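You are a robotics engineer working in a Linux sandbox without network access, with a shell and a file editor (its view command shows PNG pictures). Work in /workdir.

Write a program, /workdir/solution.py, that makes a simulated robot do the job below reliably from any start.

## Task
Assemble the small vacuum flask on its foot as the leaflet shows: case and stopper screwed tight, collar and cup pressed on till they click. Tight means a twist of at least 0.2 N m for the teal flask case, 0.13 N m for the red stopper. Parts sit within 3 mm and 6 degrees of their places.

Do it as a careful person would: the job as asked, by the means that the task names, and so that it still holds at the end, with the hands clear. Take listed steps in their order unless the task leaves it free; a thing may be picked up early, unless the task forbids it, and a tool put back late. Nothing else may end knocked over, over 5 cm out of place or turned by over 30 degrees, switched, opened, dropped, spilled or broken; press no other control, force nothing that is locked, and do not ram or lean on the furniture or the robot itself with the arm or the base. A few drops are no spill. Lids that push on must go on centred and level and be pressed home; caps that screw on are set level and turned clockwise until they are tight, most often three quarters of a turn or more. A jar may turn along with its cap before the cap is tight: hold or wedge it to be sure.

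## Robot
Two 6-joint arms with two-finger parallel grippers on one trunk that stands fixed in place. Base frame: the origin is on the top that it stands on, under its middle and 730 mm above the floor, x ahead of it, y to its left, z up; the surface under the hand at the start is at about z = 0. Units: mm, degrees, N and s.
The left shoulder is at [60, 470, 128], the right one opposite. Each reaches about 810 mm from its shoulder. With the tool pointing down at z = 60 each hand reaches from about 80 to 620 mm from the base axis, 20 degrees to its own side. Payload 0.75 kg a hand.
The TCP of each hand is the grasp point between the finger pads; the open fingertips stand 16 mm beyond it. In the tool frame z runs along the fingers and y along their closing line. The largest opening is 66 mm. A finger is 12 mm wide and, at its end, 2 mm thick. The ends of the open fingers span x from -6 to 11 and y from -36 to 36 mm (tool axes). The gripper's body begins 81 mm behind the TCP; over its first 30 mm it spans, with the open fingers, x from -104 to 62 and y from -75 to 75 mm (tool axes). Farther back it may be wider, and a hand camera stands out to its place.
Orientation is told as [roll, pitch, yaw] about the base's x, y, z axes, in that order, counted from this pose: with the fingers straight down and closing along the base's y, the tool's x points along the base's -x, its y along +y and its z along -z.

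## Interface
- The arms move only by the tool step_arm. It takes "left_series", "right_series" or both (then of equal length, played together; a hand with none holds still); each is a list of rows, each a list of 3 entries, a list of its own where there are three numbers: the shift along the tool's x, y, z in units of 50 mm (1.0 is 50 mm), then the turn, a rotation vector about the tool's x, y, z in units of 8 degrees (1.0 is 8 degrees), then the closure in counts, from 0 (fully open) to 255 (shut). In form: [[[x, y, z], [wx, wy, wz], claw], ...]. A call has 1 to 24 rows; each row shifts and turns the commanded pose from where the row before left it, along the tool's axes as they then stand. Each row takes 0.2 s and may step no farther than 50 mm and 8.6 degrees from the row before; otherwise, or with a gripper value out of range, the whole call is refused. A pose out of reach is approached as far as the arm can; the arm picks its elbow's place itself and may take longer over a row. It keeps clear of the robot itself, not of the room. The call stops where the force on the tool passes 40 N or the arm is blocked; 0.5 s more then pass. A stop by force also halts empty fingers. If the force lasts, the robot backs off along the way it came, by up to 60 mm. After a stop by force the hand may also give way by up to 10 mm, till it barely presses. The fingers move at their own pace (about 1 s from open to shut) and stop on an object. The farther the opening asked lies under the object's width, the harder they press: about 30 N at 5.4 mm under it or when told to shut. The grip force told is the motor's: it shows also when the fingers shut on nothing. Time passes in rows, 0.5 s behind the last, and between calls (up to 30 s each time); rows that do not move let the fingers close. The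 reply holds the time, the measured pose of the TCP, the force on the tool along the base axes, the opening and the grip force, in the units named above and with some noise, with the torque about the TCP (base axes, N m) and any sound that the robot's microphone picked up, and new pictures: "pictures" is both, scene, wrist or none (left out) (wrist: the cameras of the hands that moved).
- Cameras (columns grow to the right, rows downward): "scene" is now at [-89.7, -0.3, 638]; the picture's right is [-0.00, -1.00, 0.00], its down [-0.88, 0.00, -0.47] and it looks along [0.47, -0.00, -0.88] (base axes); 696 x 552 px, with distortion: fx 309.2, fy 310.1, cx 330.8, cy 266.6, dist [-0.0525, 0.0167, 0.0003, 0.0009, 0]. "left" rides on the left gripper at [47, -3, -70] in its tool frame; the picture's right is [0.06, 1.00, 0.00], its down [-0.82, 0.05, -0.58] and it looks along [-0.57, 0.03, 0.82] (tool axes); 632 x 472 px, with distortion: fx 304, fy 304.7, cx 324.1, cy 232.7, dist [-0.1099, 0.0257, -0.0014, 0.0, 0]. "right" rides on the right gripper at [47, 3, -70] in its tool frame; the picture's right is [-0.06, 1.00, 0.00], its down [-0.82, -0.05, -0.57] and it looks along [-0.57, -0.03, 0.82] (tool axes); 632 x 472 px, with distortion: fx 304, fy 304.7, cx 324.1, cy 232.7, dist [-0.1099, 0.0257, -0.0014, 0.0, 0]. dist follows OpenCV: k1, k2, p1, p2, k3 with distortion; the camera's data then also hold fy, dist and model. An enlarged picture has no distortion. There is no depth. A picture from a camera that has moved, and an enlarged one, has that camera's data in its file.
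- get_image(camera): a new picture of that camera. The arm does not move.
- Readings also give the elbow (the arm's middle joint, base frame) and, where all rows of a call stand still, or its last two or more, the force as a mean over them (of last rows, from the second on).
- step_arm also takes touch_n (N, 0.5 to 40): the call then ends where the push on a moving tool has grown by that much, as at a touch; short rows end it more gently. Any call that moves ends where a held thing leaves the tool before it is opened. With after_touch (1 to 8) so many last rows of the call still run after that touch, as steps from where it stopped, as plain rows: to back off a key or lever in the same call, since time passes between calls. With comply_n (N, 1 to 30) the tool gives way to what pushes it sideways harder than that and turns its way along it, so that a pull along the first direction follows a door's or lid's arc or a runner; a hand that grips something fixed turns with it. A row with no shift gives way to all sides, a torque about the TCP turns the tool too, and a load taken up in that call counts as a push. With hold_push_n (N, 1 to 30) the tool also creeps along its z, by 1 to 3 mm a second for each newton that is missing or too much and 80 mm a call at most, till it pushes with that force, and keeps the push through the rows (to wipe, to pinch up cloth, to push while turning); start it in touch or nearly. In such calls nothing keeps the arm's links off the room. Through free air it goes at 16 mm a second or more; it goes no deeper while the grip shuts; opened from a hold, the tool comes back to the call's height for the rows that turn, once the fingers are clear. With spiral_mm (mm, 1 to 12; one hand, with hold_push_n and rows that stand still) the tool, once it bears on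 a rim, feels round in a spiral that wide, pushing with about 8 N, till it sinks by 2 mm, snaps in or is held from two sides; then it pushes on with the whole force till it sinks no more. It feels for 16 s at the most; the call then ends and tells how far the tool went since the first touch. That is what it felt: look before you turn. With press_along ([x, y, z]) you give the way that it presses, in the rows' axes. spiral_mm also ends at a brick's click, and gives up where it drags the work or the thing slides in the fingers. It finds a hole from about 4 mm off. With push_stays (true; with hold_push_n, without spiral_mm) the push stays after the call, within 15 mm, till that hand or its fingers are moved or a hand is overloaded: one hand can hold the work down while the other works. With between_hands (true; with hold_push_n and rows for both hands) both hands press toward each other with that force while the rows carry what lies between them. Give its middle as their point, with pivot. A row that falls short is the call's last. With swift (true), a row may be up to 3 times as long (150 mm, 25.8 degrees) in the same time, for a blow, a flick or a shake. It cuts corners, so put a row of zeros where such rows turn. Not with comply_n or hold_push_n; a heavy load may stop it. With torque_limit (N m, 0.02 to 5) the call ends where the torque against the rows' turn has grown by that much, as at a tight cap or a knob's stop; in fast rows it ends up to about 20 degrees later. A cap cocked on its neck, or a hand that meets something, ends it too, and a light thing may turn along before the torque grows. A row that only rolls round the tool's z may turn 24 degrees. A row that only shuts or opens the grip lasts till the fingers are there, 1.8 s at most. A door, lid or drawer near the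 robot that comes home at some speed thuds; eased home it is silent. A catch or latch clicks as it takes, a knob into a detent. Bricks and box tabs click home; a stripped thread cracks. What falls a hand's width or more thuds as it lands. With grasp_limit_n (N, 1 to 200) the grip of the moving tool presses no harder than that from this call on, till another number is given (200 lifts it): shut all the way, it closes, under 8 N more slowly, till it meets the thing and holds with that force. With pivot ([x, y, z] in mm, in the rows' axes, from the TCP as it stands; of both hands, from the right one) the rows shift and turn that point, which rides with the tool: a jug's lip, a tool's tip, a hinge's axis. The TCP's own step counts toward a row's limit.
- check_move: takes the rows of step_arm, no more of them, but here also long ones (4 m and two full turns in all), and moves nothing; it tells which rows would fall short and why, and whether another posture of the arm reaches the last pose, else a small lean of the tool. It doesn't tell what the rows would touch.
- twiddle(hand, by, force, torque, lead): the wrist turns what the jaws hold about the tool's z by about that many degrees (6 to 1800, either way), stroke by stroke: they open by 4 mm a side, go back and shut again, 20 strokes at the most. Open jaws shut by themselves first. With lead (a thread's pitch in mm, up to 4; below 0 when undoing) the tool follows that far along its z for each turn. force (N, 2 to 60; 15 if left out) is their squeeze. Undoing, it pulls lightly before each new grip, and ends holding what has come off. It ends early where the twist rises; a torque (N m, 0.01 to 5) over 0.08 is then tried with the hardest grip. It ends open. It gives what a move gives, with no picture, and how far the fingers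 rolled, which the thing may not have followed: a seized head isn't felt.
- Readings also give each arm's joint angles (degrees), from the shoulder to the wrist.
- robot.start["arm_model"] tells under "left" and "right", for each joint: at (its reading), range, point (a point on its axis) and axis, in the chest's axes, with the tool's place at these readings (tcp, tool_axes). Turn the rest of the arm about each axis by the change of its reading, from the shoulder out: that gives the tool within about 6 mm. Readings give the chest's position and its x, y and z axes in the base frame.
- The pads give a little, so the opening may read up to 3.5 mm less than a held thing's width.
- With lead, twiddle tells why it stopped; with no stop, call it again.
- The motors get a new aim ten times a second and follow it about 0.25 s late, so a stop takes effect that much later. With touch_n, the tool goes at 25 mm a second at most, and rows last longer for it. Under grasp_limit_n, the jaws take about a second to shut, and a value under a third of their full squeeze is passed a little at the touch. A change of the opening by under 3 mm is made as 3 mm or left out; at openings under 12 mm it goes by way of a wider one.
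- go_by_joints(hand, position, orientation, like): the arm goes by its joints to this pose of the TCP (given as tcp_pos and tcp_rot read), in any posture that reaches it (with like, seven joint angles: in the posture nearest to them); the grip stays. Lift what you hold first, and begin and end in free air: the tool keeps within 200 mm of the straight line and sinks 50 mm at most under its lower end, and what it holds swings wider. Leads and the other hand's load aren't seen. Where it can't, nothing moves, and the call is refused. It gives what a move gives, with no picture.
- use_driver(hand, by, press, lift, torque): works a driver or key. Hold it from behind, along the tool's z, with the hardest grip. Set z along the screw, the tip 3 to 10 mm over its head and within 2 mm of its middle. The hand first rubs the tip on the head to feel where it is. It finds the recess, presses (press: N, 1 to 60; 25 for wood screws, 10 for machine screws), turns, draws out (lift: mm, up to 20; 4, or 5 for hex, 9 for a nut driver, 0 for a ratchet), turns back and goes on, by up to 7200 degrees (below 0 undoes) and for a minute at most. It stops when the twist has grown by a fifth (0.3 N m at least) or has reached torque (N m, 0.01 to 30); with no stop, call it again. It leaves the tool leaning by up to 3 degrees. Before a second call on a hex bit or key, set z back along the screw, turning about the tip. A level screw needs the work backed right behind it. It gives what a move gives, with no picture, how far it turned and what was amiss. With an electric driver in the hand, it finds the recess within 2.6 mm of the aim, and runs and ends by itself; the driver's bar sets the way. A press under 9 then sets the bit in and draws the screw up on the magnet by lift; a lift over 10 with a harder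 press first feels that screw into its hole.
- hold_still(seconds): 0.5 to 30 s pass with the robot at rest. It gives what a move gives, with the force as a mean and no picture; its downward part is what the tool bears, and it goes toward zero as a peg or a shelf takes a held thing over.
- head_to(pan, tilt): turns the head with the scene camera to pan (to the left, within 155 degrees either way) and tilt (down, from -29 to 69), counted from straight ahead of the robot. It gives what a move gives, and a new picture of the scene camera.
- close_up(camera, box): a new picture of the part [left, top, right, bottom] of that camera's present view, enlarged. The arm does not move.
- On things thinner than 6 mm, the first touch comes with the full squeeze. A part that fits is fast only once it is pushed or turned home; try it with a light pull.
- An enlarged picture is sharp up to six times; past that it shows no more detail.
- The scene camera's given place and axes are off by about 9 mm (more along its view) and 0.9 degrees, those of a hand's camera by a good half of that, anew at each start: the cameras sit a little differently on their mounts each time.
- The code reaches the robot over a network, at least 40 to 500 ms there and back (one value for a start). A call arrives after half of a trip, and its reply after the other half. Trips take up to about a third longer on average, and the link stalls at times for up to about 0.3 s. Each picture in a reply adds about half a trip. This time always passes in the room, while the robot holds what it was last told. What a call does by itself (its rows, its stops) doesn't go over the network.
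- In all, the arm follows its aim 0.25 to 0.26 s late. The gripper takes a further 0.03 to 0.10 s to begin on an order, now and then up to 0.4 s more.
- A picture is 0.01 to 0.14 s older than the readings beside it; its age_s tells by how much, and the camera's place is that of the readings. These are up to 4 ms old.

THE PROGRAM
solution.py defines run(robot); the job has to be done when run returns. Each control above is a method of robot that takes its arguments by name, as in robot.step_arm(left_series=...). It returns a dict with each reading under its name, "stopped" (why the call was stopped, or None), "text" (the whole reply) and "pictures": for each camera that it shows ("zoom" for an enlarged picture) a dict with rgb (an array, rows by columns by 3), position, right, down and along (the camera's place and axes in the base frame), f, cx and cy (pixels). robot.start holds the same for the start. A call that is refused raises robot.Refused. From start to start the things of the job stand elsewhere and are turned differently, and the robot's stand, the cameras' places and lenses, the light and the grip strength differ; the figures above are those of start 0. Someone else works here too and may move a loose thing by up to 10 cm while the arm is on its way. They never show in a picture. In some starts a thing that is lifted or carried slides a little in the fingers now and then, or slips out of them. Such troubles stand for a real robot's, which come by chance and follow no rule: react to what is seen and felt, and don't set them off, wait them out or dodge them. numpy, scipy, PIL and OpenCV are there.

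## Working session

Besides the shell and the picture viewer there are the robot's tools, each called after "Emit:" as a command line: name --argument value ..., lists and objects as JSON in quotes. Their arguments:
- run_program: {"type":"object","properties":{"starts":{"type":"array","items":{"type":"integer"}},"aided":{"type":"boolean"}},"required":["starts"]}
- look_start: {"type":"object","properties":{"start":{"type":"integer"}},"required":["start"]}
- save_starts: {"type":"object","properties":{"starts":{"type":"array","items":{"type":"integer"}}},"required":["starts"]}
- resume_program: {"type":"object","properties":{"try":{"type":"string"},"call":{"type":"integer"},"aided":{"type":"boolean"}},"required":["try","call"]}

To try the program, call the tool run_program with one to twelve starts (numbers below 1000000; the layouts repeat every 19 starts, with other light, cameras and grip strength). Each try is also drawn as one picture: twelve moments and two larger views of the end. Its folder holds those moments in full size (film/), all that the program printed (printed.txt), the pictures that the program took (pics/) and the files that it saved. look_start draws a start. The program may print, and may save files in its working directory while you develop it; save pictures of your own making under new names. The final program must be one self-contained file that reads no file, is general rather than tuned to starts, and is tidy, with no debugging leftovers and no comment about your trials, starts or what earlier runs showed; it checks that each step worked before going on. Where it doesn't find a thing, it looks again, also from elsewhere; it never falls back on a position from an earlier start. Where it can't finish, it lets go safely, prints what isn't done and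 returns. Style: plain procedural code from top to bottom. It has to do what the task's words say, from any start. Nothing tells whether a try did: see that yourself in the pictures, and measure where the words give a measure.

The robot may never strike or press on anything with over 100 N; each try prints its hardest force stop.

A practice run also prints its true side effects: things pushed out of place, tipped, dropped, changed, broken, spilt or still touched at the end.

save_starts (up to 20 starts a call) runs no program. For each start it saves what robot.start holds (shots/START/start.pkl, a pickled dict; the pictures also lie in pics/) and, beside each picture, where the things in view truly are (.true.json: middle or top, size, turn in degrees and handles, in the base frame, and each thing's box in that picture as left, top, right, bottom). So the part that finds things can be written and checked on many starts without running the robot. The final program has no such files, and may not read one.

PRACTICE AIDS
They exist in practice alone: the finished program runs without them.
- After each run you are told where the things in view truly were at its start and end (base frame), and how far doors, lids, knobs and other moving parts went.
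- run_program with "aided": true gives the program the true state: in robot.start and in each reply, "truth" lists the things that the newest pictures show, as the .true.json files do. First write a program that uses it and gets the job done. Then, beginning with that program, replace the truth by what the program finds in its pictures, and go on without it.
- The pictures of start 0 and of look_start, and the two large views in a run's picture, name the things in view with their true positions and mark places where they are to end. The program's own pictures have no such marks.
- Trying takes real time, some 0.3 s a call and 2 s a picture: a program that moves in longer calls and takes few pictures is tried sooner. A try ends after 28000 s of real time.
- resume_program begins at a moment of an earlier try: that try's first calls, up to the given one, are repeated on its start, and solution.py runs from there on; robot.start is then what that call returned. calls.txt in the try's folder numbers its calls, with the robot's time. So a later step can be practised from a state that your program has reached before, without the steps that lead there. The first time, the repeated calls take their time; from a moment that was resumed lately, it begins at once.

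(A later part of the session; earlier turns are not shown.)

```bash
cd /workdir && cat src/60_plan.py
```

```text
# ---------------------------------------------------------------- keeping clear

@lru_cache(maxsize=None)
def hand_points(opening):
    """Points on the gripper's faces in the tool frame, and which are on the fingers' ends."""
    sections = np.vstack([np.linspace(a, b, 3, endpoint=False) for a, b in zip(FINGER, FINGER[1:])])
    points = [(x, side * (opening / 2 + y), z) for z, x0, x1, thick in sections
              for x in (x0, (x0 + x1) / 2, x1) for y in (0, thick) for side in (-1, 1)]
    for low, high in PALM:
        grid = product(*(np.linspace(a, b, int((b - a) / 22) + 2) for a, b in zip(low, high)))
        points += [point for point in grid if ((point == low) | (point == high)).any()]
    return np.array(points), np.array(points)[:, 2] > -60


def cylinder(start, end, radius):
    axis = np.subtract(end, start)
    pose = frame(start)
    pose[:3, :3] = Rotation.align_vectors([axis], [(0, 0, 1)])[0].as_matrix()
    return inv(pose), radius, norm(axis)


def other_hand(hand):
    return HANDS[hand == "left"]


def surroundings(job, hand, touched=()):
    """What a hand has to keep clear of, mostly as cylinders; its finger ends may meet `touched`."""
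    other = other_hand(hand)
    elbow, wrist = (link[:3, 3] for link in link_poses(other, job.joints[other])[2:4])
    solids = [(*cylinder(*piece), np.inf, False) for piece in (*TRUNK, (elbow, wrist, 45))]
    blocks = [(inv(where(job, other)), hand_boxes(job.opening[other]))]
    load = np.zeros((0, 3))
    for name in PROFILE:
        if name in job.pose and job.parent[name] == hand:
            load = apply(job.pose[name], np.r_[hull_points(name), solid_points(name)])
        elif name in job.pose:
            pose = where(job, name)
            solids.append((inv(pose), RADIUS[name], HEIGHT[name], np.inf, name in touched))
            if name == "foot":
                solids.append((inv(pose), 46, 15, np.inf, False))
                blocks.append((inv(pose), np.r_[PLATE[:1], NEXT_DOOR]))
            if name == "case":
                top = middle(name, pose)[2] + (47 if abs(pose[2, 2]) > 0.9 else 25)
                solids.append((inv(pose @ frame((0, 0, 52))), 53, 80, top, name in touched))
    into, radius, length, top, allowed = map(np.array, zip(*solids))
    return SimpleNamespace(into=into, radius=radius[:, None], length=length[:, None],
                           top=top[:, None], allowed=allowed, blocks=blocks, load=load,
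                           leaflet=job.leaflet, opening=round(job.opening[hand]))


def clearance(hand, joints, room):
    """The least distance of an arm and its load from the surroundings."""
    links = link_poses(hand, joints)
    local, ends = hand_points(room.opening)
    forearm = apply(links[2], [(x, 0, 0) for x in range(0, 301, 50)])
    points = np.r_[apply(links[6], np.r_[local, room.load]), forearm]
    ends = np.r_[ends, np.ones(len(room.load), bool), np.zeros(len(forearm), bool)]
    x, y, z = (room.into[:, :3, :3] @ points.T + room.into[:, :3, 3:]).transpose(1, 0, 2)
    beside = np.sqrt(x * x + y * y) - room.radius
    beyond = abs(z - room.length / 2) - room.length / 2
    away = np.maximum(np.maximum(beside, beyond), points[:, 2] - room.top)
    away[np.ix_(room.allowed, ends)] = np.inf
    away = np.minimum(away.min(0), points[:, 2] + 2 * ends)
    for into, boxes in room.blocks:
        local = apply(into, points).T
        outside = np.maximum(boxes[:, 0, :, None] - local, local - boxes[:, 1, :, None])
        away = np.minimum(away, outside.max(1).min(0))
    if room.leaflet is not None:
        x, y, z = apply(inv(room.leaflet), points).T
        _, half, high = LEAFLET.max(0)
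        away = np.minimum(away, np.max([0.34 * z - 0.94 * x, abs(y) - half, z - high], 0))
    away[-len(forearm):] -= 35
    return away.min()


def awkwardness(job, hand, tool, room, least=3):
    """How unfit a pose of the tool is: near to things or joint limits. Infinite if impossible."""
    joints = joints_for(hand, tool)
    if (joints < JOINT_LOW - 5).any() or (joints > JOINT_HIGH + 5).any():
        return np.inf
    reading = reading_for(job, hand, tool)
    spare = np.minimum(reading - JOINT_LOW, JOINT_HIGH - reading)
    if spare.min() < 0:
        return np.inf
    free = clearance(hand, joints, room)
    if free < least:
        return np.inf
    return (3 * np.exp(-free / 8) + np.exp(-spare / [3, 5, 10, 10, 12, 8]).sum()
            + (abs(joints[3]) + abs(joints[5])) / 600)


def travel(job, hand, tool):
    """Bring the tool to a pose through free air, by a short way that is clear."""
    if job.aim[hand] is None:
        take_aim(job, hand)
    room = surroundings(job, hand)
    stations = [job.joints[hand], reading_for(job, hand, tool)]
    for pose, up, back in product((where(job, hand), tool), (50, 120, 200, 280), (0, 100, 200)):
        home = (SHOULDER[hand] + [100, 0, 0] - pose[:3, 3]) * [1, 1, 0]
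        joints = reading_for(job, hand, frame(home / norm(home) * back + [0, 0, up]) @ pose)
        stations.append(np.clip(joints, JOINT_LOW, JOINT_HIGH))
    places = np.array([link_poses(hand, joints)[6][:3, 3] for joints in stations])

    def free(joints):
        return clearance(hand, joints + joint_errors(hand, joints, job.errors[hand]), room)

    at_ends = np.array([free(joints) for joints in stations[:2]])

    def toll(a, b):
        """What a leg costs beyond its length, for passing nearer to things than is wanted."""
        lack = 0
        for joints in joint_path(hand, stations[a], stations[b], 30):
            from_ends = norm(link_poses(hand, joints)[6][:3, 3] - places[:2], axis=1)
            lack = max(lack, min(30, *(at_ends - 3 + 0.15 * from_ends)) - free(joints))
            if lack > 10:
                return np.inf
        return 60 * lack

    costs, checked = norm(places[:, None] - places, axis=2) + 30, set()
    while True:
        lengths, onward = dijkstra(costs, indices=1, return_predecessors=True)
        require(lengths[0] < np.inf, f"no way is clear for the {hand} arm")
        legs = [(0, onward[0])]
        while legs[-1][1] != 1:
            legs.append((legs[-1][1], onward[legs[-1][1]]))
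        if checked.issuperset(legs):
            break
        for a, b in set(legs) - checked:
            costs[b, a] += toll(a, b)
        checked.update(legs)
    follow(job, hand, [joints for a, b in legs
                       for joints in joint_path(hand, stations[a], stations[b], 35)])


def park(job, hand):
    """Raise a hand in front of its own shoulder, out of the scene camera's way."""
    tool = frame((250, SHOULDER[hand][1], 280)) @ DOWN
    if norm(gap(where(job, hand), tool)) > 15:
        travel(job, hand, tool)


# ---------------------------------------------------------------- choosing grasps

# Where a part may be taken, best first: the height of the pads on it, the lowest that the
# fingertips may reach, the width between the pads, and how far beside the axis they close.
# The seal would squash, so it is taken by its wall.
HOLDS = {"cushion": [(15, 12, 40, 0)], "ring": [(6, 2, 51, 0)],
         "seal": [(9.5, 3.5, 9, 14.5), (9.5, 3.5, 9, -14.5)],
         "collar": [(19, 12.5, 49, 0)], "stopper": [(22, 14.5, 37, 0)], "cup": [(33, 18, 59, 0)],
         "liner": [(105, 0, 47, 0), (116, 0, 47, 0), (88, 0, 47, 0), (141, 130, 29.5, 0)],
         "case": [(142, 0, 59, 0), (171, 161.5, 45, 0)]}
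SQUEEZE = {"cushion": 4, "liner": 25, "ring": 10, "seal": 10, "case": 200, "collar": 15,
           "stopper": 15, "cup": 15}
# The heights at which a part is taken across its whole width, just to shift it or turn it over.
WAISTS = {"cushion": (6, 13), "liner": (40, 70, 105), "ring": (3, 7), "seal": (3, 7),
          "case": (35, 142), "collar": (14, 18), "stopper": (17, 23), "cup": (20, 33)}
ON_EDGE = (70, 75, 80, 90)
TURNS = np.arange(0, 360, 10)


def new_grasp(part, point, tilt, beyond, **rest):
    """A grasp with the fingertips so far beyond a point of the part; its tool is in that frame."""
    tool = frame(point) @ leaning(tilt) @ frame((0, 0, beyond) - PAD)
    return SimpleNamespace(part=part, tool=tool, tilt=tilt, **rest)


def placing_grasps(part):
    """The grasps with which a part can be put into its seat."""
    tilts = (10, 0, 20, -20, 30, -30, 40, -40, 50, -50)
    if part == "seal":
        tilts = tilts[:6]
    if part in LONG:
        tilts = (-70, -50, -60, -80, -90, -100, -30, 0, 60, 70, 80, 90)
    for (rank, hold), tight, tilt in product(enumerate(HOLDS[part]), (0, 1), tilts):
        height, lowest, width, beside = hold
        drop, lean = np.cos(np.radians(tilt)), abs(np.sin(np.radians(tilt)))
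        beyond = min(6 if tight else 14, (height - lowest - 5 * lean) / max(drop, 0.1))
        cost = abs(tilt - tilts[0]) / (25 if part == "cup" else 60) + 0.7 * rank + 1.5 * tight
        yield new_grasp(part, (0, beside, height), tilt, beyond, width=width, shut=0,
                        opening=min(66, round(width) + (10 if tight else 18)),
                        back=90 if part in LONG else HEIGHT[part] - lowest + 35, cost=cost)


def shifting_grasps(part):
    """Grasps from any side, for a part that has to be laid out anew."""
    width = 2 * RADIUS[part]
    for height, beyond, tilt in product(WAISTS[part], (10, 5, 2), range(-180, 180, 5)):
        yield new_grasp(part, (0, 0, height), tilt, beyond, width=width,
                        shut=width - 5 if part == "seal" else 0,
                        opening=min(66, round(width) + 16), back=35 + width / 2 + beyond,
                        cost=3 / beyond)


def on_stack(job, part, pose):
    return norm((pose - seat_of(job, part))[:2, 3]) < 15 and pose[2, 3] > 12


def rise(job, part, pose):
    """How far a part has to be lifted from a pose to be free."""
    if on_stack(job, part, pose):
        return max(10, seat_of(job, part)[2, 3] + SEAT[part][3] + 15 - pose[2, 3])
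    return 35


def room_at(job, hand, part, pose):
    """The surroundings of an empty hand that works on a part in this pose."""
    trial = imagined(job)
    put(trial, part, None, pose, np.zeros(6))
    stack = ["foot", *stacked(job)] if on_stack(job, part, pose) else []
    return surroundings(trial, hand, [part, *stack])


def free_turns(job, part):
    """The turns about its axis that a part may take. The handle counts till much has failed."""
    return TURNS[:1] if part == "case" and len(job.failed) < 7 else TURNS


def best_turn(job, hand, pose, turns, grip, room, back, up):
    """The least awkward turn of a grip about a part's axis, with room to draw back and to lift."""
    best = np.inf, None
    for turn in turns:
        tool = spun(pose, turn) @ grip
        cost = 4 * abs(tool[2, 1]) if tool[2, 3] > 100 or tool[2, 2] < -0.3 else np.inf
        if cost < best[0]:
            cost += awkwardness(job, hand, tool, room) / 2
        if cost < best[0]:
            cost += sum(awkwardness(job, hand, other, room)
                        for other in (backed(hand, tool, back), lifted(tool, up))) / 2
        if cost < best[0]:
            best = cost, turn
    return best


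def ways_to_reach(job, part, grasps, up, hands=HANDS):
    """Those of the grasps that reach a part where it rests, with hand and turn; the best first."""
    pose, ways = where(job, part), []
    rooms = {hand: room_at(job, hand, part, pose) for hand in hands}
    alike = TURNS.reshape(-1, len(free_turns(job, part)))
    for grasp, hand, turns in product(grasps, hands, alike):
        rooms[hand].opening = grasp.opening
        cost, turn = best_turn(job, hand, pose, turns, grasp.tool, rooms[hand], grasp.back, up)
        if turn is not None:
            failures = [other for other in job.failed if other and other.part == part
                        and other.hand == hand and abs(other.tilt - grasp.tilt) < 15]
            cost += 0.3 * len(failures) ** 2
            ways.append(SimpleNamespace(**dict(vars(grasp), hand=hand, turn=turn,
                                               cost=grasp.cost + cost)))
    return sorted(ways, key=lambda grasp: grasp.cost)


def best_way(job, part, ways, goal):
    """The one of these grasps by which a part is best set down at the goal, if any."""
    rooms = {hand: room_at(job, hand, part, goal) for hand in HANDS}
    best, up = (np.inf, None), rise(job, part, goal)
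    for grasp in ways:
        if grasp.cost < best[0]:
            rooms[grasp.hand].opening = grasp.opening
            cost, _ = best_turn(job, grasp.hand, goal, grasp.turn + free_turns(job, part),
                                grasp.tool, rooms[grasp.hand], 45, up)
            if grasp.cost + cost < best[0]:
                best = grasp.cost + cost, grasp
    return best[1]


def way_to_seat(job, part):
    """The best grasp that takes a part from where it rests straight to its seat, if any."""
    pose = where(job, part)
    if part in LONG or tilt_of(pose) < 30:
        ways = ways_to_reach(job, part, placing_grasps(part), rise(job, part, pose))
        return best_way(job, part, ways, seat_of(job, part))
    return None


def tool_for(job, grasp):
    return spun(where(job, grasp.part), grasp.turn) @ grasp.tool


def way_to_drag(job, grasp):
    """Where to drag a long part that only the fingertips of a rolled hand can reach, if at all."""
    hand, part, tool = grasp.hand, grasp.part, tool_for(job, grasp)
    if part not in LONG or abs(tool[2, 1]) < 0.5:
        return None
    trial, best = imagined(job), (grasp.cost - 2, None)
    put(trial, part, hand, inv(tool) @ where(job, part), np.zeros(6))
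    room = surroundings(trial, hand)
    room.opening = grasp.opening
    for heading in np.radians(range(0, 360, 20)):
        for length in range(20, 181, 20):
            shift = frame((length * np.cos(heading), length * np.sin(heading), 0))
            if awkwardness(job, hand, lifted(shift @ tool, 16), room, 15) == np.inf:
                break
            put(trial, part, None, shift @ where(job, part), np.zeros(6))
            after = length % 60 == 0 and way_to_seat(trial, part)
            if after and after.cost + length / 200 < best[0]:
                best = after.cost + length / 200, trial.pose[part]
    return best[1]


def spare_places(job, hand, part, tilt):
    """Poses in which a part can be set down with room around it, those in easy reach first."""
    others = [apply(where(job, name), solid_points(name))
              for name in PROFILE if name in job.pose and name != part]
    others = np.vstack(others + [apply(where(job, "foot"), box_corners(PLATE[0]))])
    spots = sorted(product(range(160, 401, 40), range(-440, 441, 40), [0]),
                   key=lambda spot: norm(np.subtract(spot, (300, SHOULDER[hand][1] / 2, 0))))
    rest, points = on_table(part, tilt), solid_points(part)
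    for spot, turn in product(spots, range(0, 360, 45) if tilt or part == "case" else [0]):
        pose = frame(spot, (0, 0, turn)) @ rest
        if norm(apply(pose, points)[:, None, :2] - others[:, :2], axis=2).min() > 45:
            yield pose


def clears_table(grasp, pose):
    """Whether the hand stays over the table when it holds a part in this pose."""
    points, ends = hand_points(grasp.opening)
    return any((apply(spun(pose, turn) @ grasp.tool, points)[:, 2] + 2 * ends).min() > 3
               for turn in (0, 90, 180, 270))


def way_to_table(job, part):
    """A grasp and a pose on the table that bring a part nearer to its seat.

    What lies upside down can't be righted in one go: it is first set on its edge.
    """
    pose, usual = where(job, part), RESTS[part][:2 if part == "case" else 1]
    ways = ways_to_reach(job, part, shifting_grasps(part), rise(job, part, pose))
    require(ways, f"neither hand can take the {part} where it lies")
    for tilt in (*usual, *(tilt for tilt in ON_EDGE if tilt < tilt_of(pose) - 30), tilt_of(pose)):
        rest = lifted(on_table(part, tilt), -1)
        fitting = [grasp for grasp in ways if clears_table(grasp, rest)][:20]
        for place in islice(spare_places(job, ways[0].hand, part, tilt), 40 if fitting else 0):
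            grasp = best_way(job, part, fitting, place)
            trial = imagined(job)
            put(trial, part, None, place, np.zeros(6))
            if grasp and (tilt not in usual or way_to_seat(trial, part)):
                return grasp, place
    raise RuntimeError(f"the {part} can't be brought to its seat from how it lies")


def from_above(job, part, depth, opening, tilts):
    """A grasp down a part's axis, with the fingertips this far below its top."""
    grasps = [new_grasp(part, (-PAD[0], 0, HEIGHT[part] - depth), tilt, 0, opening=opening, back=45,
                        cost=abs(tilt) / max(tilts)) for tilt in tilts]
    ways = ways_to_reach(job, part, grasps, 0)
    require(ways, f"neither hand reaches the {part} from above")
    return ways[0]


def from_beside(job, hand, part, height):
    """A grasp that holds a part of the stack and leaves the room above it to the other hand."""
    grasps = [new_grasp(part, (0, 0, height), tilt, 8, opening=66, back=55,
                        cost=abs(tilt + 90) / 30) for tilt in (-100, -90, -80, -70)]
    ways = ways_to_reach(job, part, grasps, 0, [hand])
    require(ways, f"the {hand} hand does not reach the {part} from beside")
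    return ways[0]
```

Emit:
run_program --starts '[91,92,93,94,96,97,98,99,100,101,102,103]'

```text
start 91: the program ran to its end; ended at 963 s after 584 calls; force stops 0; side effects: none; picture: runs/061_start91/film.png
truly, at the start (base frame, mm): black liner cushion middle [342.0, 315.0, 10.0], turned 42.0 degrees; silvered glass liner middle [159.0, -27.0, 24.0], turned -139.0 degrees; orange shoulder ring middle [475.0, 181.0, 7.0], turned 105.0 degrees; white mouth seal middle [435.0, 32.0, 6.0], turned 125.0 degrees; teal flask case middle [413.0, -186.0, 24.0], turned 28.0 degrees; cream pouring collar middle [297.0, -305.0, 11.0], turned -61.0 degrees; red stopper middle [195.0, -139.0, 15.0], turned -94.0 degrees; cream cup middle [292.0, -164.0, 29.0], turned 118.0 degrees; flask foot middle [300.0, 30.0, 16.0], turned -90.0 degrees; flask leaflet middle [620.0, 46.0, 133.0], turned -90.0 degrees
truly, at the end (base frame, mm): teal flask case middle [301.0, 42.0, 105.0], turned -93.0 degrees; cream pouring collar middle [300.0, 30.0, 193.0], turned -164.0 degrees; red stopper middle [300.0, 30.0, 203.0], turned 133.0 degrees; cream cup middle [300.0, 31.0, 195.0], turned 136.0 degrees; burnt flower die middle [270.0, 640.0, 16.0], turned -90.0 degrees; silver foil guide middle [310.0, 820.0, 40.0], turned -90.0 degrees; new flower die middle [310.0, 820.0, 32.0], turned -90.0 degrees; black die frame middle [310.0, 820.0, 29.0], turned -90.0 degrees
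#584 The flask is assembled.

start 92: the program ran to its end; ended at 1473 s after 922 calls; force stops 0; side effects: none; picture: runs/061_start92/film.png
truly, at the start (base frame, mm): black liner cushion middle [179.0, -15.0, 10.0], turned 92.0 degrees; silvered glass liner middle [63.0, 121.0, 24.0], turned -115.0 degrees; orange shoulder ring middle [221.0, 293.0, 7.0], turned 73.0 degrees; white mouth seal middle [361.0, 315.0, 6.0], turned -137.0 degrees; teal flask case middle [369.0, -68.0, 24.0], turned 138.0 degrees; cream pouring collar middle [317.0, -234.0, 11.0], turned 53.0 degrees; red stopper middle [208.0, -104.0, 15.0], turned 133.0 degrees; cream cup middle [396.0, 121.0, 29.0], turned -7.0 degrees; flask foot middle [250.0, 80.0, 16.0], turned -90.0 degrees; flask leaflet middle [565.0, 97.0, 133.0], turned -90.0 degrees
truly, at the end (base frame, mm): teal flask case middle [250.0, 92.0, 105.0], turned -90.0 degrees; cream cup middle [250.0, 80.0, 194.0], turned -6.0 degrees; burnt flower die middle [220.0, 690.0, 16.0], turned -90.0 degrees
#60 Trouble: the cushion slipped out of the fingers.
#258 Trouble: the seal slipped out of the fingers.
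#741 Trouble: the stopper does not get tight.
#922 The flask is assembled.

start 93: the program ran to its end; ended at 969 s after 586 calls; force stops 0; side effects: none; picture: runs/061_start93/film.png
truly, at the start (base frame, mm): black liner cushion middle [416.0, 137.0, 10.0], turned -169.0 degrees; silvered glass liner middle [168.0, 223.0, 24.0], turned -179.0 degrees; orange shoulder ring middle [150.0, 71.0, 7.0], turned 149.0 degrees; white mouth seal middle [336.0, 35.0, 6.0], turned -4.0 degrees; teal flask case middle [370.0, -107.0, 24.0], turned -15.0 degrees; cream pouring collar middle [284.0, -294.0, 11.0], turned 155.0 degrees; red stopper middle [233.0, -200.0, 15.0], turned 87.0 degrees; cream cup middle [131.0, -52.0, 29.0], turned -11.0 degrees; flask foot middle [250.0, -20.0, 16.0], turned -90.0 degrees; flask leaflet middle [573.0, -22.0, 133.0], turned -89.0 degrees
truly, at the end (base frame, mm): teal flask case middle [251.0, -8.0, 105.0], turned -93.0 degrees; cream pouring collar middle [250.0, -20.0, 193.0], turned 155.0 degrees; red stopper middle [250.0, -20.0, 203.0], turned 54.0 degrees; cream cup middle [250.0, -20.0, 195.0], turned -1.0 degrees; burnt flower die middle [220.0, 590.0, 16.0], turned -90.0 degrees; silver foil guide middle [260.0, 770.0, 40.0], turned -90.0 degrees; black die frame middle [260.0, 770.0, 29.0], turned -90.0 degrees
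#46 Trouble: the cushion is not where it was.
#586 The flask is assembled.

start 94: the program ran to its end; ended at 1115 s after 635 calls; force stops 0; side effects: none; picture: runs/061_start94/film.png
truly, at the start (base frame, mm): black liner cushion middle [454.0, 178.0, 10.0], turned -127.0 degrees; silvered glass liner middle [242.0, 243.0, 24.0], turned -22.0 degrees; orange shoulder ring middle [187.0, 89.0, 7.0], turned -158.0 degrees; white mouth seal middle [319.0, 363.0, 6.0], turned 166.0 degrees; teal flask case middle [398.0, -166.0, 24.0], turned 97.0 degrees; cream pouring collar middle [106.0, -23.0, 11.0], turned -13.0 degrees; red stopper middle [256.0, -196.0, 15.0], turned 161.0 degrees; cream cup middle [137.0, -109.0, 29.0], turned -94.0 degrees; flask foot middle [300.0, 30.0, 16.0], turned -90.0 degrees; flask leaflet middle [615.0, 33.0, 133.0], turned -87.0 degrees
truly, at the end (base frame, mm): teal flask case middle [301.0, 42.0, 105.0], turned -93.0 degrees; cream cup middle [300.0, 30.0, 194.0], turned -177.0 degrees; burnt flower die middle [270.0, 640.0, 16.0], turned -90.0 degrees; silver foil guide middle [310.0, 820.0, 40.0], turned -90.0 degrees; new flower die middle [310.0, 820.0, 32.0], turned -90.0 degrees; black die frame middle [310.0, 820.0, 29.0], turned -90.0 degrees
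#635 The flask is assembled.

start 96: the program ran to its end; ended at 1027 s after 599 calls; force stops 0; side effects: none; picture: runs/061_start96/film.png
truly, at the start (base frame, mm): black liner cushion middle [110.0, 10.0, 10.0], turned -40.0 degrees; silvered glass liner middle [177.0, -197.0, 24.0], turned 69.0 degrees; orange shoulder ring middle [405.0, 88.0, 7.0], turned -3.0 degrees; white mouth seal middle [275.0, 54.0, 6.0], turned 91.0 degrees; teal flask case middle [357.0, -205.0, 24.0], turned 160.0 degrees; cream pouring collar middle [220.0, 121.0, 11.0], turned -83.0 degrees; red stopper middle [121.0, -99.0, 15.0], turned 75.0 degrees; cream cup middle [199.0, -399.0, 29.0], turned -149.0 degrees; flask foot middle [250.0, -20.0, 16.0], turned -90.0 degrees; flask leaflet middle [574.0, -20.0, 133.0], turned -90.0 degrees
truly, at the end (base frame, mm): teal flask case middle [250.0, -8.0, 105.0], turned -88.0 degrees; cream pouring collar middle [250.0, -20.0, 193.0], turned -132.0 degrees; red stopper middle [250.0, -20.0, 203.0], turned -43.0 degrees; cream cup middle [250.0, -20.0, 194.0], turned 121.0 degrees; burnt flower die middle [220.0, 590.0, 16.0], turned -90.0 degrees; silver foil guide middle [260.0, 770.0, 40.0], turned -90.0 degrees; new flower die middle [260.0, 770.0, 32.0], turned -90.0 degrees; black die frame middle [260.0, 770.0, 29.0], turned -90.0 degrees
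#599 The flask is assembled.

start 97: the program ran to its end; ended at 1110 s after 645 calls; force stops 0; side effects: none; picture: runs/061_start97/film.png
truly, at the start (base frame, mm): black liner cushion middle [62.0, 321.0, 10.0], turned 40.0 degrees; silvered glass liner middle [8.0, 139.0, 24.0], turned -155.0 degrees; orange shoulder ring middle [241.0, 352.0, 7.0], turned 143.0 degrees; white mouth seal middle [378.0, 136.0, 6.0], turned -18.0 degrees; teal flask case middle [299.0, -254.0, 24.0], turned 91.0 degrees; cream pouring collar middle [310.0, 26.0, 11.0], turned -71.0 degrees; red stopper middle [225.0, -119.0, 15.0], turned 145.0 degrees; cream cup middle [48.0, -263.0, 29.0], turned 99.0 degrees; flask foot middle [200.0, 30.0, 16.0], turned -90.0 degrees; flask leaflet middle [524.0, 30.0, 133.0], turned -90.0 degrees
truly, at the end (base frame, mm): teal flask case middle [200.0, 42.0, 105.0], turned -90.0 degrees; cream pouring collar middle [200.0, 30.0, 193.0], turned -59.0 degrees; red stopper middle [200.0, 30.0, 203.0], turned 69.0 degrees; cream cup middle [200.0, 31.0, 195.0], turned 35.0 degrees; burnt flower die middle [170.0, 640.0, 16.0], turned -90.0 degrees; silver foil guide middle [210.0, 820.0, 40.0], turned -90.0 degrees; new flower die middle [210.0, 820.0, 32.0], turned -90.0 degrees; black die frame middle [210.0, 820.0, 29.0], turned -90.0 degrees
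#380 Trouble: the collar is not where it was.
#645 The flask is assembled.

start 98: the program ran to its end; ended at 960 s after 599 calls; force stops 0; side effects: none; picture: runs/061_start98/film.png
truly, at the start (base frame, mm): black liner cushion middle [441.0, 0.0, 10.0], turned 153.0 degrees; silvered glass liner middle [157.0, 26.0, 24.0], turned 130.0 degrees; orange shoulder ring middle [323.0, 281.0, 7.0], turned -17.0 degrees; white mouth seal middle [294.0, 174.0, 6.0], turned -106.0 degrees; teal flask case middle [326.0, -213.0, 24.0], turned -159.0 degrees; cream pouring collar middle [200.0, 219.0, 11.0], turned 97.0 degrees; red stopper middle [448.0, -101.0, 15.0], turned -56.0 degrees; cream cup middle [174.0, -213.0, 29.0], turned 31.0 degrees; flask foot middle [300.0, 30.0, 16.0], turned -90.0 degrees; flask leaflet middle [595.0, -4.0, 133.0], turned -90.0 degrees
truly, at the end (base frame, mm): teal flask case middle [300.0, 42.0, 105.0], turned -91.0 degrees; cream cup middle [300.0, 30.0, 194.0], turned -48.0 degrees; burnt flower die middle [270.0, 640.0, 16.0], turned -90.0 degrees
#132 Trouble: the ring is not where it was.
#599 The flask is assembled.

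start 99: the program ran to its end; ended at 1047 s after 605 calls; force stops 0; side effects: none; picture: runs/061_start99/film.png
truly, at the start (base frame, mm): black liner cushion middle [241.0, -145.0, 10.0], turned 88.0 degrees; silvered glass liner middle [391.0, 288.0, 24.0], turned -127.0 degrees; orange shoulder ring middle [281.0, -32.0, 7.0], turned -81.0 degrees; white mouth seal middle [201.0, 391.0, 6.0], turned -88.0 degrees; teal flask case middle [107.0, -135.0, 24.0], turned -36.0 degrees; cream pouring collar middle [360.0, -44.0, 11.0], turned 59.0 degrees; red stopper middle [414.0, 73.0, 15.0], turned -51.0 degrees; cream cup middle [335.0, -280.0, 29.0], turned 68.0 degrees; flask foot middle [250.0, 80.0, 16.0], turned -90.0 degrees; flask leaflet middle [574.0, 80.0, 133.0], turned -90.0 degrees
truly, at the end (base frame, mm): teal flask case middle [250.0, 92.0, 105.0], turned -90.0 degrees; cream cup middle [250.0, 80.0, 194.0], turned 50.0 degrees; burnt flower die middle [220.0, 690.0, 16.0], turned -90.0 degrees
#605 The flask is assembled.

start 100: the program ran to its end; ended at 1093 s after 635 calls; force stops 0; side effects: none; picture: runs/061_start100/film.png
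truly, at the start (base frame, mm): black liner cushion middle [256.0, 46.0, 10.0], turned 38.0 degrees; silvered glass liner middle [442.0, -144.0, 24.0], turned -32.0 degrees; orange shoulder ring middle [193.0, -39.0, 7.0], turned 72.0 degrees; white mouth seal middle [465.0, 63.0, 6.0], turned 116.0 degrees; teal flask case middle [387.0, -471.0, 24.0], turned 74.0 degrees; cream pouring collar middle [156.0, -300.0, 11.0], turned -68.0 degrees; red stopper middle [399.0, -2.0, 15.0], turned -15.0 degrees; cream cup middle [322.0, -206.0, 29.0], turned 7.0 degrees; flask foot middle [300.0, -70.0, 16.0], turned -90.0 degrees; flask leaflet middle [623.0, -55.0, 133.0], turned -90.0 degrees
truly, at the end (base frame, mm): teal flask case middle [299.0, -58.0, 105.0], turned -88.0 degrees; cream pouring collar middle [300.0, -70.0, 193.0], turned 132.0 degrees; red stopper middle [300.0, -70.0, 203.0], turned -58.0 degrees; cream cup middle [300.0, -70.0, 194.0], turned 20.0 degrees; burnt flower die middle [270.0, 540.0, 16.0], turned -90.0 degrees; silver foil guide middle [310.0, 720.0, 40.0], turned -90.0 degrees; new flower die middle [310.0, 720.0, 32.0], turned -90.0 degrees; black die frame middle [310.0, 720.0, 29.0], turned -90.0 degrees
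#86 Trouble: the cushion sits askew.
#635 The flask is assembled.

start 101: the program ran to its end; ended at 1135 s after 700 calls; force stops 0; side effects: none; picture: runs/061_start101/film.png
truly, at the start (base frame, mm): black liner cushion middle [161.0, 31.0, 10.0], turned -119.0 degrees; silvered glass liner middle [383.0, 282.0, 24.0], turned -74.0 degrees; orange shoulder ring middle [449.0, 80.0, 7.0], turned 98.0 degrees; white mouth seal middle [209.0, 133.0, 6.0], turned -146.0 degrees; teal flask case middle [443.0, -162.0, 24.0], turned -166.0 degrees; cream pouring collar middle [129.0, 101.0, 11.0], turned -7.0 degrees; red stopper middle [192.0, -141.0, 15.0], turned 27.0 degrees; cream cup middle [212.0, -241.0, 29.0], turned -19.0 degrees; flask foot middle [300.0, 30.0, 16.0], turned -90.0 degrees; flask leaflet middle [624.0, 30.0, 133.0], turned -90.0 degrees
truly, at the end (base frame, mm): teal flask case middle [300.0, 42.0, 105.0], turned -88.0 degrees; cream cup middle [300.0, 30.0, 194.0], turned 61.0 degrees; burnt flower die middle [270.0, 640.0, 16.0], turned -90.0 degrees; silver foil guide middle [310.0, 820.0, 40.0], turned -90.0 degrees; new flower die middle [310.0, 820.0, 32.0], turned -90.0 degrees; black die frame middle [310.0, 820.0, 29.0], turned -90.0 degrees
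#557 Trouble: the cup slipped out of the fingers.
#700 The flask is assembled.

start 102: the program ran to its end; ended at 987 s after 585 calls; force stops 0; side effects: none; picture: runs/061_start102/film.png
truly, at the start (base frame, mm): black liner cushion middle [165.0, -90.0, 10.0], turned -92.0 degrees; silvered glass liner middle [230.0, 159.0, 24.0], turned 121.0 degrees; orange shoulder ring middle [362.0, 373.0, 7.0], turned -160.0 degrees; white mouth seal middle [413.0, 268.0, 6.0], turned -89.0 degrees; teal flask case middle [350.0, -78.0, 24.0], turned 111.0 degrees; cream pouring collar middle [446.0, 68.0, 11.0], turned 93.0 degrees; red stopper middle [194.0, -257.0, 15.0], turned -67.0 degrees; cream cup middle [310.0, -170.0, 29.0], turned 175.0 degrees; flask foot middle [300.0, 30.0, 16.0], turned -90.0 degrees; flask leaflet middle [607.0, -6.0, 133.0], turned -85.0 degrees
truly, at the end (base frame, mm): teal flask case middle [300.0, 42.0, 105.0], turned -88.0 degrees; cream cup middle [300.0, 30.0, 194.0], turned -163.0 degrees; burnt flower die middle [270.0, 640.0, 16.0], turned -90.0 degrees; silver foil guide middle [310.0, 820.0, 40.0], turned -90.0 degrees; new flower die middle [310.0, 820.0, 32.0], turned -90.0 degrees; black die frame middle [310.0, 820.0, 29.0], turned -90.0 degrees
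#585 The flask is assembled.

start 103: the program ran to its end; ended at 1083 s after 644 calls; force stops 0; side effects: none; picture: runs/061_start103/film.png
truly, at the start (base frame, mm): black liner cushion middle [238.0, -204.0, 10.0], turned 153.0 degrees; silvered glass liner middle [474.0, -205.0, 24.0], turned -136.0 degrees; orange shoulder ring middle [309.0, 161.0, 7.0], turned 65.0 degrees; white mouth seal middle [195.0, -89.0, 6.0], turned 118.0 degrees; teal flask case middle [472.0, 68.0, 24.0], turned 167.0 degrees; cream pouring collar middle [291.0, -309.0, 11.0], turned 167.0 degrees; red stopper middle [337.0, -171.0, 15.0], turned -171.0 degrees; cream cup middle [457.0, -96.0, 29.0], turned -90.0 degrees; flask foot middle [300.0, -70.0, 16.0], turned -90.0 degrees; flask leaflet middle [627.0, -62.0, 133.0], turned -91.0 degrees
truly, at the end (base frame, mm): teal flask case middle [300.0, -58.0, 105.0], turned -88.0 degrees; cream pouring collar middle [300.0, -70.0, 193.0], turned 131.0 degrees; red stopper middle [300.0, -70.0, 203.0], turned 82.0 degrees; cream cup middle [300.0, -70.0, 195.0], turned -56.0 degrees; burnt flower die middle [270.0, 540.0, 16.0], turned -90.0 degrees; silver foil guide middle [310.0, 720.0, 40.0], turned -90.0 degrees; new flower die middle [310.0, 720.0, 32.0], turned -90.0 degrees; black die frame middle [310.0, 720.0, 29.0], turned -90.0 degrees
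#96 Trouble: the liner is not where it was.
#644 The flask is assembled.
```

```bash
cd /workdir && cat /tmp/s.sh; ls runs/061_start92 | head -20; grep -n "" runs/061_start92/dev.txt | wc -l; grep -nE "heard|torque|STOP|stopp|Trouble|screw|SPIN" runs/061_start92/dev.txt | cut -c1-220 | tail -90
```

```text
#!/bin/sh
# summary of runs
for d in /workdir/runs/$1_start*; do echo "== $d"; grep "TURN True\|heard\|SEATED\|!!\|LOST\|REFUSED" $d/dev.txt | sed "s/step_arm //; s/  */ /g; s/'press_along': \[[^]]*\]//; s/'\(left\|right\)_series': //; s/^SEATED/S/; s/ helper.*\(\[('stopper\)/ \1/; s/, ('foot.*//" | cut -c1-${2:-150}; done
calls.txt
dev.txt
film
film.png
m001_foot.jpg
m001_foot.pkl
m002_foot.jpg
m002_foot.pkl
m003_foot.jpg
m003_foot.pkl
m004_foot.jpg
m004_foot.pkl
m005_foot.jpg
m005_foot.pkl
m006_foot.jpg
m006_foot.pkl
m007_foot.jpg
m007_foot.pkl
m008_foot.jpg
m008_foot.pkl
1226
754:    148@560 right stopper share 0.68 n 190 surprise 1.9 step [-0.08  0.54 -0.26 -1.63  0.73 -0.  ] sd [0.75 0.75 1.05] 
755:SEATED stopper 10 True [-0.1  0.3  9.9] 1.8 None
759:> tighten stopper
760:> from_above stopper 9 50
761:< from_above part=stopper tilt=0 opening=50 back=45 cost=0.4 hand=left turn=290 cpu 0.3
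762:> screw 11 4 1.5
765:    149@564 left  stopper share 0.65 n 209 surprise 0.8 step [-1.13 -0.85  0.12 -0.09 -0.12 -0.02] sd [2.13 2.15 0.69] 
768:    150@567 left  stopper share 0.73 n 209 surprise 0.4 step [ 0.08 -0.1  -0.24 -0.04 -0.1  -0.  ] sd [0.31 0.32 0.55] 
771:    152@569 left  stopper share 0.64 n 209 surprise 1.2 step [ 0.07  0.79 -0.65 -0.22 -0.02 -0.01] sd [0.81 0.78 3.05] 
777:  #575 898.7s step_arm l {'left_series': 20, 'hold_push_n': 3, 'torque_limit': 0.22} at [245.5  78.7 230.1] F [0.2, 0.1, 3.2] open 36.8 grip 9.7  
778:  #576 903.2s step_arm l {'left_series': 20, 'hold_push_n': 3, 'torque_limit': 0.22} at [245.3  78.3 228.4] F [0.2, -1.7, 7.6] open 36.8 grip 9.3  
779:  #577 907.8s step_arm l {'left_series': 20, 'hold_push_n': 3, 'torque_limit': 0.22} at [245.   78.7 227.1] F [2.1, -2.0, 6.6] open 36.8 grip 9.4  
787:    154@583 left  stopper share 0.63 n 210 surprise 1.0 step [ 0.12  0.4  -2.52 -0.11  0.11 -0.  ] sd [0.59 0.63 3.12] 
792:  #588 931.1s step_arm l {'left_series': 20, 'hold_push_n': 3, 'torque_limit': 0.22} at [245.4  78.4 230.1] F [0.0, -0.3, 2.6] open 37.0 grip 8.9  
793:  #589 935.7s step_arm l {'left_series': 20, 'hold_push_n': 3, 'torque_limit': 0.22} at [245.7  78.9 228.4] F [0.8, -2.3, 7.9] open 37.0 grip 9.7  
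794:  #590 940.3s step_arm l {'left_series': 20, 'hold_push_n': 3, 'torque_limit': 0.22} at [245.4  79.  227. ] F [0.7, -1.3, 5.5] open 37.0 grip 9.4  
802:    156@596 left  stopper share 0.60 n 210 surprise 1.0 step [-0.03  0.12 -2.88 -0.12 -0.01 -0.  ] sd [0.58 0.63 3.11] 
808:  #602 963.6s step_arm l {'left_series': 20, 'hold_push_n': 3, 'torque_limit': 0.22} at [245.3  78.2 225. ] F [-0.2, 1.1, -0.9] open 37.0 grip 9.3  
809:  #603 969.1s step_arm l {'left_series': 20, 'hold_push_n': 3, 'torque_limit': 0.22} at [246.2  78.9 222. ] F [0.6, -2.3, 7.2] open 37.0 grip 9.7  
810:  #604 975.3s step_arm l {'left_series': 20, 'hold_push_n': 3, 'torque_limit': 0.22} at [246.7  78.6 221.8] F [0.6, -1.0, 13.8] open 37.0 grip 9.4  
818:    158@610 left  stopper share 0.57 n 209 surprise 0.7 step [ 0.11  0.09 -2.14 -0.04 -0.05 -0.  ] sd [0.59 0.63 3.11] 
825:  #617 999.5s step_arm l {'left_series': 20, 'hold_push_n': 3, 'torque_limit': 0.22} at [245.9  79.8 224.2] F [0.7, -0.6, 0.6] open 37.0 grip 9.1  
826:  #618 1004.1s step_arm l {'left_series': 20, 'hold_push_n': 3, 'torque_limit': 0.22} at [246.1  79.4 222.5] F [1.5, -4.9, 9.9] open 37.0 grip 8.5  
827:  #619 1006.5s step_arm l {'left_series': 20, 'hold_push_n': 3, 'torque_limit': 0.22} at [246.8  79.8 221.9] F [-0.7, 1.3, 0.1] open 37.0 grip 8.9 stopped in row 8 (left hand): the torque grew by the amount asked; th
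829:  #620 1013.4s step_arm l {'left_series': 20, 'hold_push_n': 3, 'torque_limit': 0.22} at [246.9  79.5 222. ] F [-0.2, -0.3, 5.1] open 36.8 grip 9.2  
835:< screw False cpu 1.6
857:> screw 20 8
860:    161@644 left  stopper share 0.65 n 208 surprise 1.4 step [-1.45 -2.06 -0.61  0.02 -0.2  -0.04] sd [2.24 2.19 0.83] 
862:    162@646 left  stopper share 0.71 n 198 surprise 1.1 step [ 0.51  0.17 -0.48  1.02 -0.91 -0.13] sd [0.77 0.77 0.8 ] 
865:    164@648 left  stopper share 0.59 n 208 surprise 1.4 step [ 0.06 -0.11 -0.31  0.85 -0.05  0.06] sd [0.86 0.84 3.08] 
870:  #653 1063.0s step_arm l {'left_series': 20, 'hold_push_n': 3, 'torque_limit': 0.22} at [243.6  76.1 224.4] F [0.2, 1.7, -1.6] open 36.5 grip 18.8 stopped in row 3 (left hand): the torque grew by the amount asked; t
872:  #654 1070.3s step_arm l {'left_series': 20, 'hold_push_n': 3, 'torque_limit': 0.22} at [244.1  76.9 223.8] F [-1.6, 0.3, 0.1] open 36.5 grip 19.1  
879:    166@659 left  stopper share 0.60 n 209 surprise 1.6 step [ 0.36  0.91 -0.3   0.6   0.04  0.08] sd [0.61 0.67 3.1 ] 
884:  #664 1081.1s step_arm l {'left_series': 20, 'hold_push_n': 3, 'torque_limit': 0.22} at [244.4  76.3 224.8] F [0.2, 1.0, -1.2] open 36.5 grip 18.7 stopped in row 3 (left hand): the torque grew by the amount asked; t
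886:  #665 1088.9s step_arm l {'left_series': 20, 'hold_push_n': 3, 'torque_limit': 0.22} at [244.9  76.3 224.4] F [2.1, -1.0, 11.8] open 36.5 grip 18.8  
893:    168@670 left  stopper share 0.69 n 178 surprise 1.0 step [ 0.52  0.09 -0.45  0.22  0.05  0.03] sd [0.59 0.64 3.09] 
901:  #678 1102.0s step_arm l {'left_series': 20, 'hold_push_n': 3, 'torque_limit': 0.22} at [244.7  75.7 222.9] F [-0.6, 1.5, -4.1] open 36.5 grip 19.0 stopped in row 3 (left hand): the torque grew by the amount asked; 
903:  #679 1109.4s step_arm l {'left_series': 20, 'hold_push_n': 3, 'torque_limit': 0.22} at [244.8  76.  222.6] F [-0.4, -1.1, 8.0] open 36.5 grip 18.7  
910:    170@684 left  stopper share 0.74 n 178 surprise 0.6 step [ 0.3   0.21  0.12  0.03 -0.07 -0.01] sd [0.59 0.64 3.09] 
915:  #689 1119.8s step_arm l {'left_series': 20, 'hold_push_n': 3, 'torque_limit': 0.22} at [245.   76.1 225.9] F [-0.1, 2.5, -0.3] open 36.5 grip 18.0 stopped in row 3 (left hand): the torque grew by the amount asked; 
917:  #690 1126.7s step_arm l {'left_series': 20, 'hold_push_n': 3, 'torque_limit': 0.22} at [244.7  76.2 225.7] F [-1.1, 0.9, 0.7] open 36.5 grip 18.2  
924:    172@695 left  stopper share 0.71 n 181 surprise 0.4 step [-0.24 -0.04  0.15  0.04  0.01  0.01] sd [0.58 0.64 3.08] 
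931:  #702 1138.8s step_arm l {'left_series': 20, 'hold_push_n': 3, 'torque_limit': 0.22} at [245.2  76.3 222.6] F [-0.5, 1.0, -2.8] open 36.5 grip 19.5 stopped in row 3 (left hand): the torque grew by the amount asked; 
933:  #703 1145.8s step_arm l {'left_series': 20, 'hold_push_n': 3, 'torque_limit': 0.22} at [244.5  76.6 222.4] F [-0.7, 1.2, -0.4] open 36.5 grip 19.2  
940:    174@708 left  stopper share 0.69 n 178 surprise 0.4 step [-0.09 -0.14 -0.15 -0.06 -0.12  0.  ] sd [0.58 0.63 3.09] 
944:  #712 1155.3s step_arm l {'left_series': 20, 'hold_push_n': 3, 'torque_limit': 0.22} at [244.8  75.9 226.4] F [0.0, 1.7, -3.6] open 36.5 grip 19.1 stopped in row 3 (left hand): the torque grew by the amount asked; t
946:  #713 1162.7s step_arm l {'left_series': 20, 'hold_push_n': 3, 'torque_limit': 0.22} at [244.6  76.4 225.9] F [0.1, -0.9, 9.6] open 36.5 grip 19.2  
953:    176@718 left  stopper share 0.68 n 182 surprise 0.4 step [ 0.2  -0.17  0.35 -0.04  0.03  0.  ] sd [0.58 0.63 3.08] 
960:  #725 1174.7s step_arm l {'left_series': 20, 'hold_push_n': 3, 'torque_limit': 0.22} at [244.4  76.8 225.1] F [-0.5, 1.5, -2.1] open 36.8 grip 19.7 stopped in row 3 (left hand): the torque grew by the amount asked; 
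962:  #726 1181.7s step_arm l {'left_series': 20, 'hold_push_n': 3, 'torque_limit': 0.22} at [244.6  76.7 224.8] F [0.3, -1.2, 8.0] open 36.8 grip 19.7  
969:    178@731 left  stopper share 0.67 n 178 surprise 0.5 step [ 0.21 -0.13 -0.1  -0.08  0.04 -0.  ] sd [0.58 0.63 3.08] 
974:  #736 1192.0s step_arm l {'left_series': 20, 'hold_push_n': 3, 'torque_limit': 0.22} at [244.7  76.3 223.8] F [-0.2, 1.9, 0.0] open 36.8 grip 19.8 stopped in row 3 (left hand): the torque grew by the amount asked; t
976:  #737 1199.8s step_arm l {'left_series': 20, 'hold_push_n': 3, 'torque_limit': 0.22} at [244.6  76.1 223.4] F [0.7, -1.4, 7.5] open 36.8 grip 19.7  
982:< screw False cpu 2.7
983:!! Trouble: the stopper does not get tight.
991:> mount stopper
992:SEATED stopper 10 True [-0.7 -0.   2.2] 0.6 None
993:> seen_closely stopper
995:    179@752 left  stopper share 0.78 n 172 surprise 1.7 step [ 0.4   1.35 -0.82 -1.22  0.19  0.01] sd [1.05 0.98 0.88] 
998:> tighten stopper
999:> from_above stopper 9 50
1000:< from_above part=stopper tilt=0 opening=50 back=45 cost=0.6 hand=left turn=290 cpu 0.3
1001:> screw 11 4 1.5
1004:    180@756 left  stopper share 0.74 n 178 surprise 0.3 step [ 0.23  0.26 -0.22  0.08  0.05 -0.01] sd [2.17 2.16 0.69] 
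1006:    181@758 left  stopper share 0.72 n 182 surprise 1.4 step [ 0.17 -0.35 -0.19  0.05  0.01 -0.01] sd [0.36 0.37 0.56] 
1009:    183@760 left  stopper share 0.62 n 209 surprise 0.9 step [ 0.16 -0.21  0.02  0.38  0.05 -0.01] sd [0.81 0.78 3.06] 
1015:  #766 1246.4s step_arm l {'left_series': 20, 'hold_push_n': 3, 'torque_limit': 0.22} at [245.6  77.4 222.5] F [-0.1, 1.6, -0.2] open 36.8 grip 9.2 stopped in row 6 (left hand): the torque grew by the amount asked; 
1017:  #767 1253.4s step_arm l {'left_series': 20, 'hold_push_n': 3, 'torque_limit': 0.22} at [245.3  77.6 222.5] F [-1.5, 2.5, 1.9] open 36.8 grip 9.4  
1024:    185@772 left  stopper share 0.57 n 207 surprise 0.7 step [-0.02 -0.16  0.19  0.27  0.18 -0.01] sd [0.59 0.65 3.11] 
1031:  #779 1267.6s step_arm l {'left_series': 20, 'hold_push_n': 3, 'torque_limit': 0.22} at [246.1  76.5 223.4] F [-0.2, 1.5, -0.4] open 36.8 grip 8.6 stopped in row 6 (left hand): the torque grew by the amount asked; 
1033:  #780 1275.0s step_arm l {'left_series': 20, 'hold_push_n': 3, 'torque_limit': 0.22} at [245.7  76.  222.3] F [0.2, -0.9, 13.9] open 36.8 grip 9.8  
1040:    187@785 left  stopper share 0.59 n 209 surprise 0.4 step [-0.14  0.07  0.4   0.17  0.07 -0.  ] sd [0.58 0.64 3.1 ] 
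1045:  #790 1288.3s step_arm l {'left_series': 20, 'hold_push_n': 3, 'torque_limit': 0.22} at [245.5  76.4 225.6] F [-0.3, 0.6, -0.5] open 36.8 grip 9.4 stopped in row 8 (left hand): the torque grew by the amount asked; 
1047:  #791 1295.3s step_arm l {'left_series': 20, 'hold_push_n': 3, 'torque_limit': 0.22} at [245.1  75.9 225.1] F [-0.3, -0.2, 8.0] open 37.0 grip 10.0  
1054:    189@796 left  stopper share 0.59 n 209 surprise 0.5 step [-0.08  0.07 -0.36  0.25 -0.01 -0.01] sd [0.58 0.64 3.1 ] 
1059:  #801 1306.9s step_arm l {'left_series': 20, 'hold_push_n': 3, 'torque_limit': 0.22} at [245.8  77.6 226.3] F [0.1, 2.1, -2.8] open 37.0 grip 9.6 stopped in row 3 (left hand): the torque grew by the amount asked; t
1061:  #802 1313.5s step_arm l {'left_series': 20, 'hold_push_n': 3, 'torque_limit': 0.22} at [245.6  76.9 224.7] F [0.1, -2.5, 11.6] open 37.0 grip 9.5  
1067:< screw False cpu 1.5
1087:> screw 20 8
1090:    192@824 left  stopper share 0.69 n 209 surprise 1.1 step [ 0.3  -0.47 -0.68 -1.62 -1.13 -0.12] sd [2.36 2.31 0.97] 
1092:    193@826 left  stopper share 0.73 n 178 surprise 0.8 step [-0.09  0.24  0.03  0.56  0.05 -0.02] sd [0.47 0.5  0.69] 
1095:    195@828 left  stopper share 0.63 n 205 surprise 0.6 step [0.22 0.01 0.2  0.23 0.14 0.02] sd [0.84 0.81 3.07] 
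1102:  #835 1361.6s step_arm l {'left_series': 20, 'hold_push_n': 3, 'torque_limit': 0.22} at [245.6  76.5 224.5] F [0.0, 0.5, 0.2] open 36.8 grip 19.5 stopped in row 3 (left hand): the torque grew by the amount asked; t
1104:  #836 1363.2s step_arm l {'left_series': 20, 'hold_push_n': 3, 'torque_limit': 0.22} at [245.8  76.5 224.4] F [-0.1, 1.1, 0.6] open 36.8 grip 19.8 stopped in row 5 (left hand): the torque grew by the amount asked; 
1110:< screw True cpu 0.7
1113:> inspect left stopper 0
1115:    197@843 left  stopper share 0.65 n 176 surprise 1.7 step [-0.11  0.56  2.04 -0.32  0.02  0.01] sd [1.01 0.9  1.11] 
1116:SEATED stopper 0 True [-0.1  0.4  1.3] 0.3 None
1146:    204@864 left  stopper share 0.74 n 174 surprise 1.5 step [ 0.49  0.06  0.47 -0.2   0.16 -0.03] sd [0.42 0.52 0.79] 
1211:  #912 1462.8s step_arm l {'left_series': 10, 'hold_push_n': 16, 'press_along': [0.024950272834546042, -0.0012335788683366239, 0.9996879323912324]} at [246.2  78.8 242.2] F [2.0, -4.2, 17.5] open 19.2 grip 0.0  hear
```

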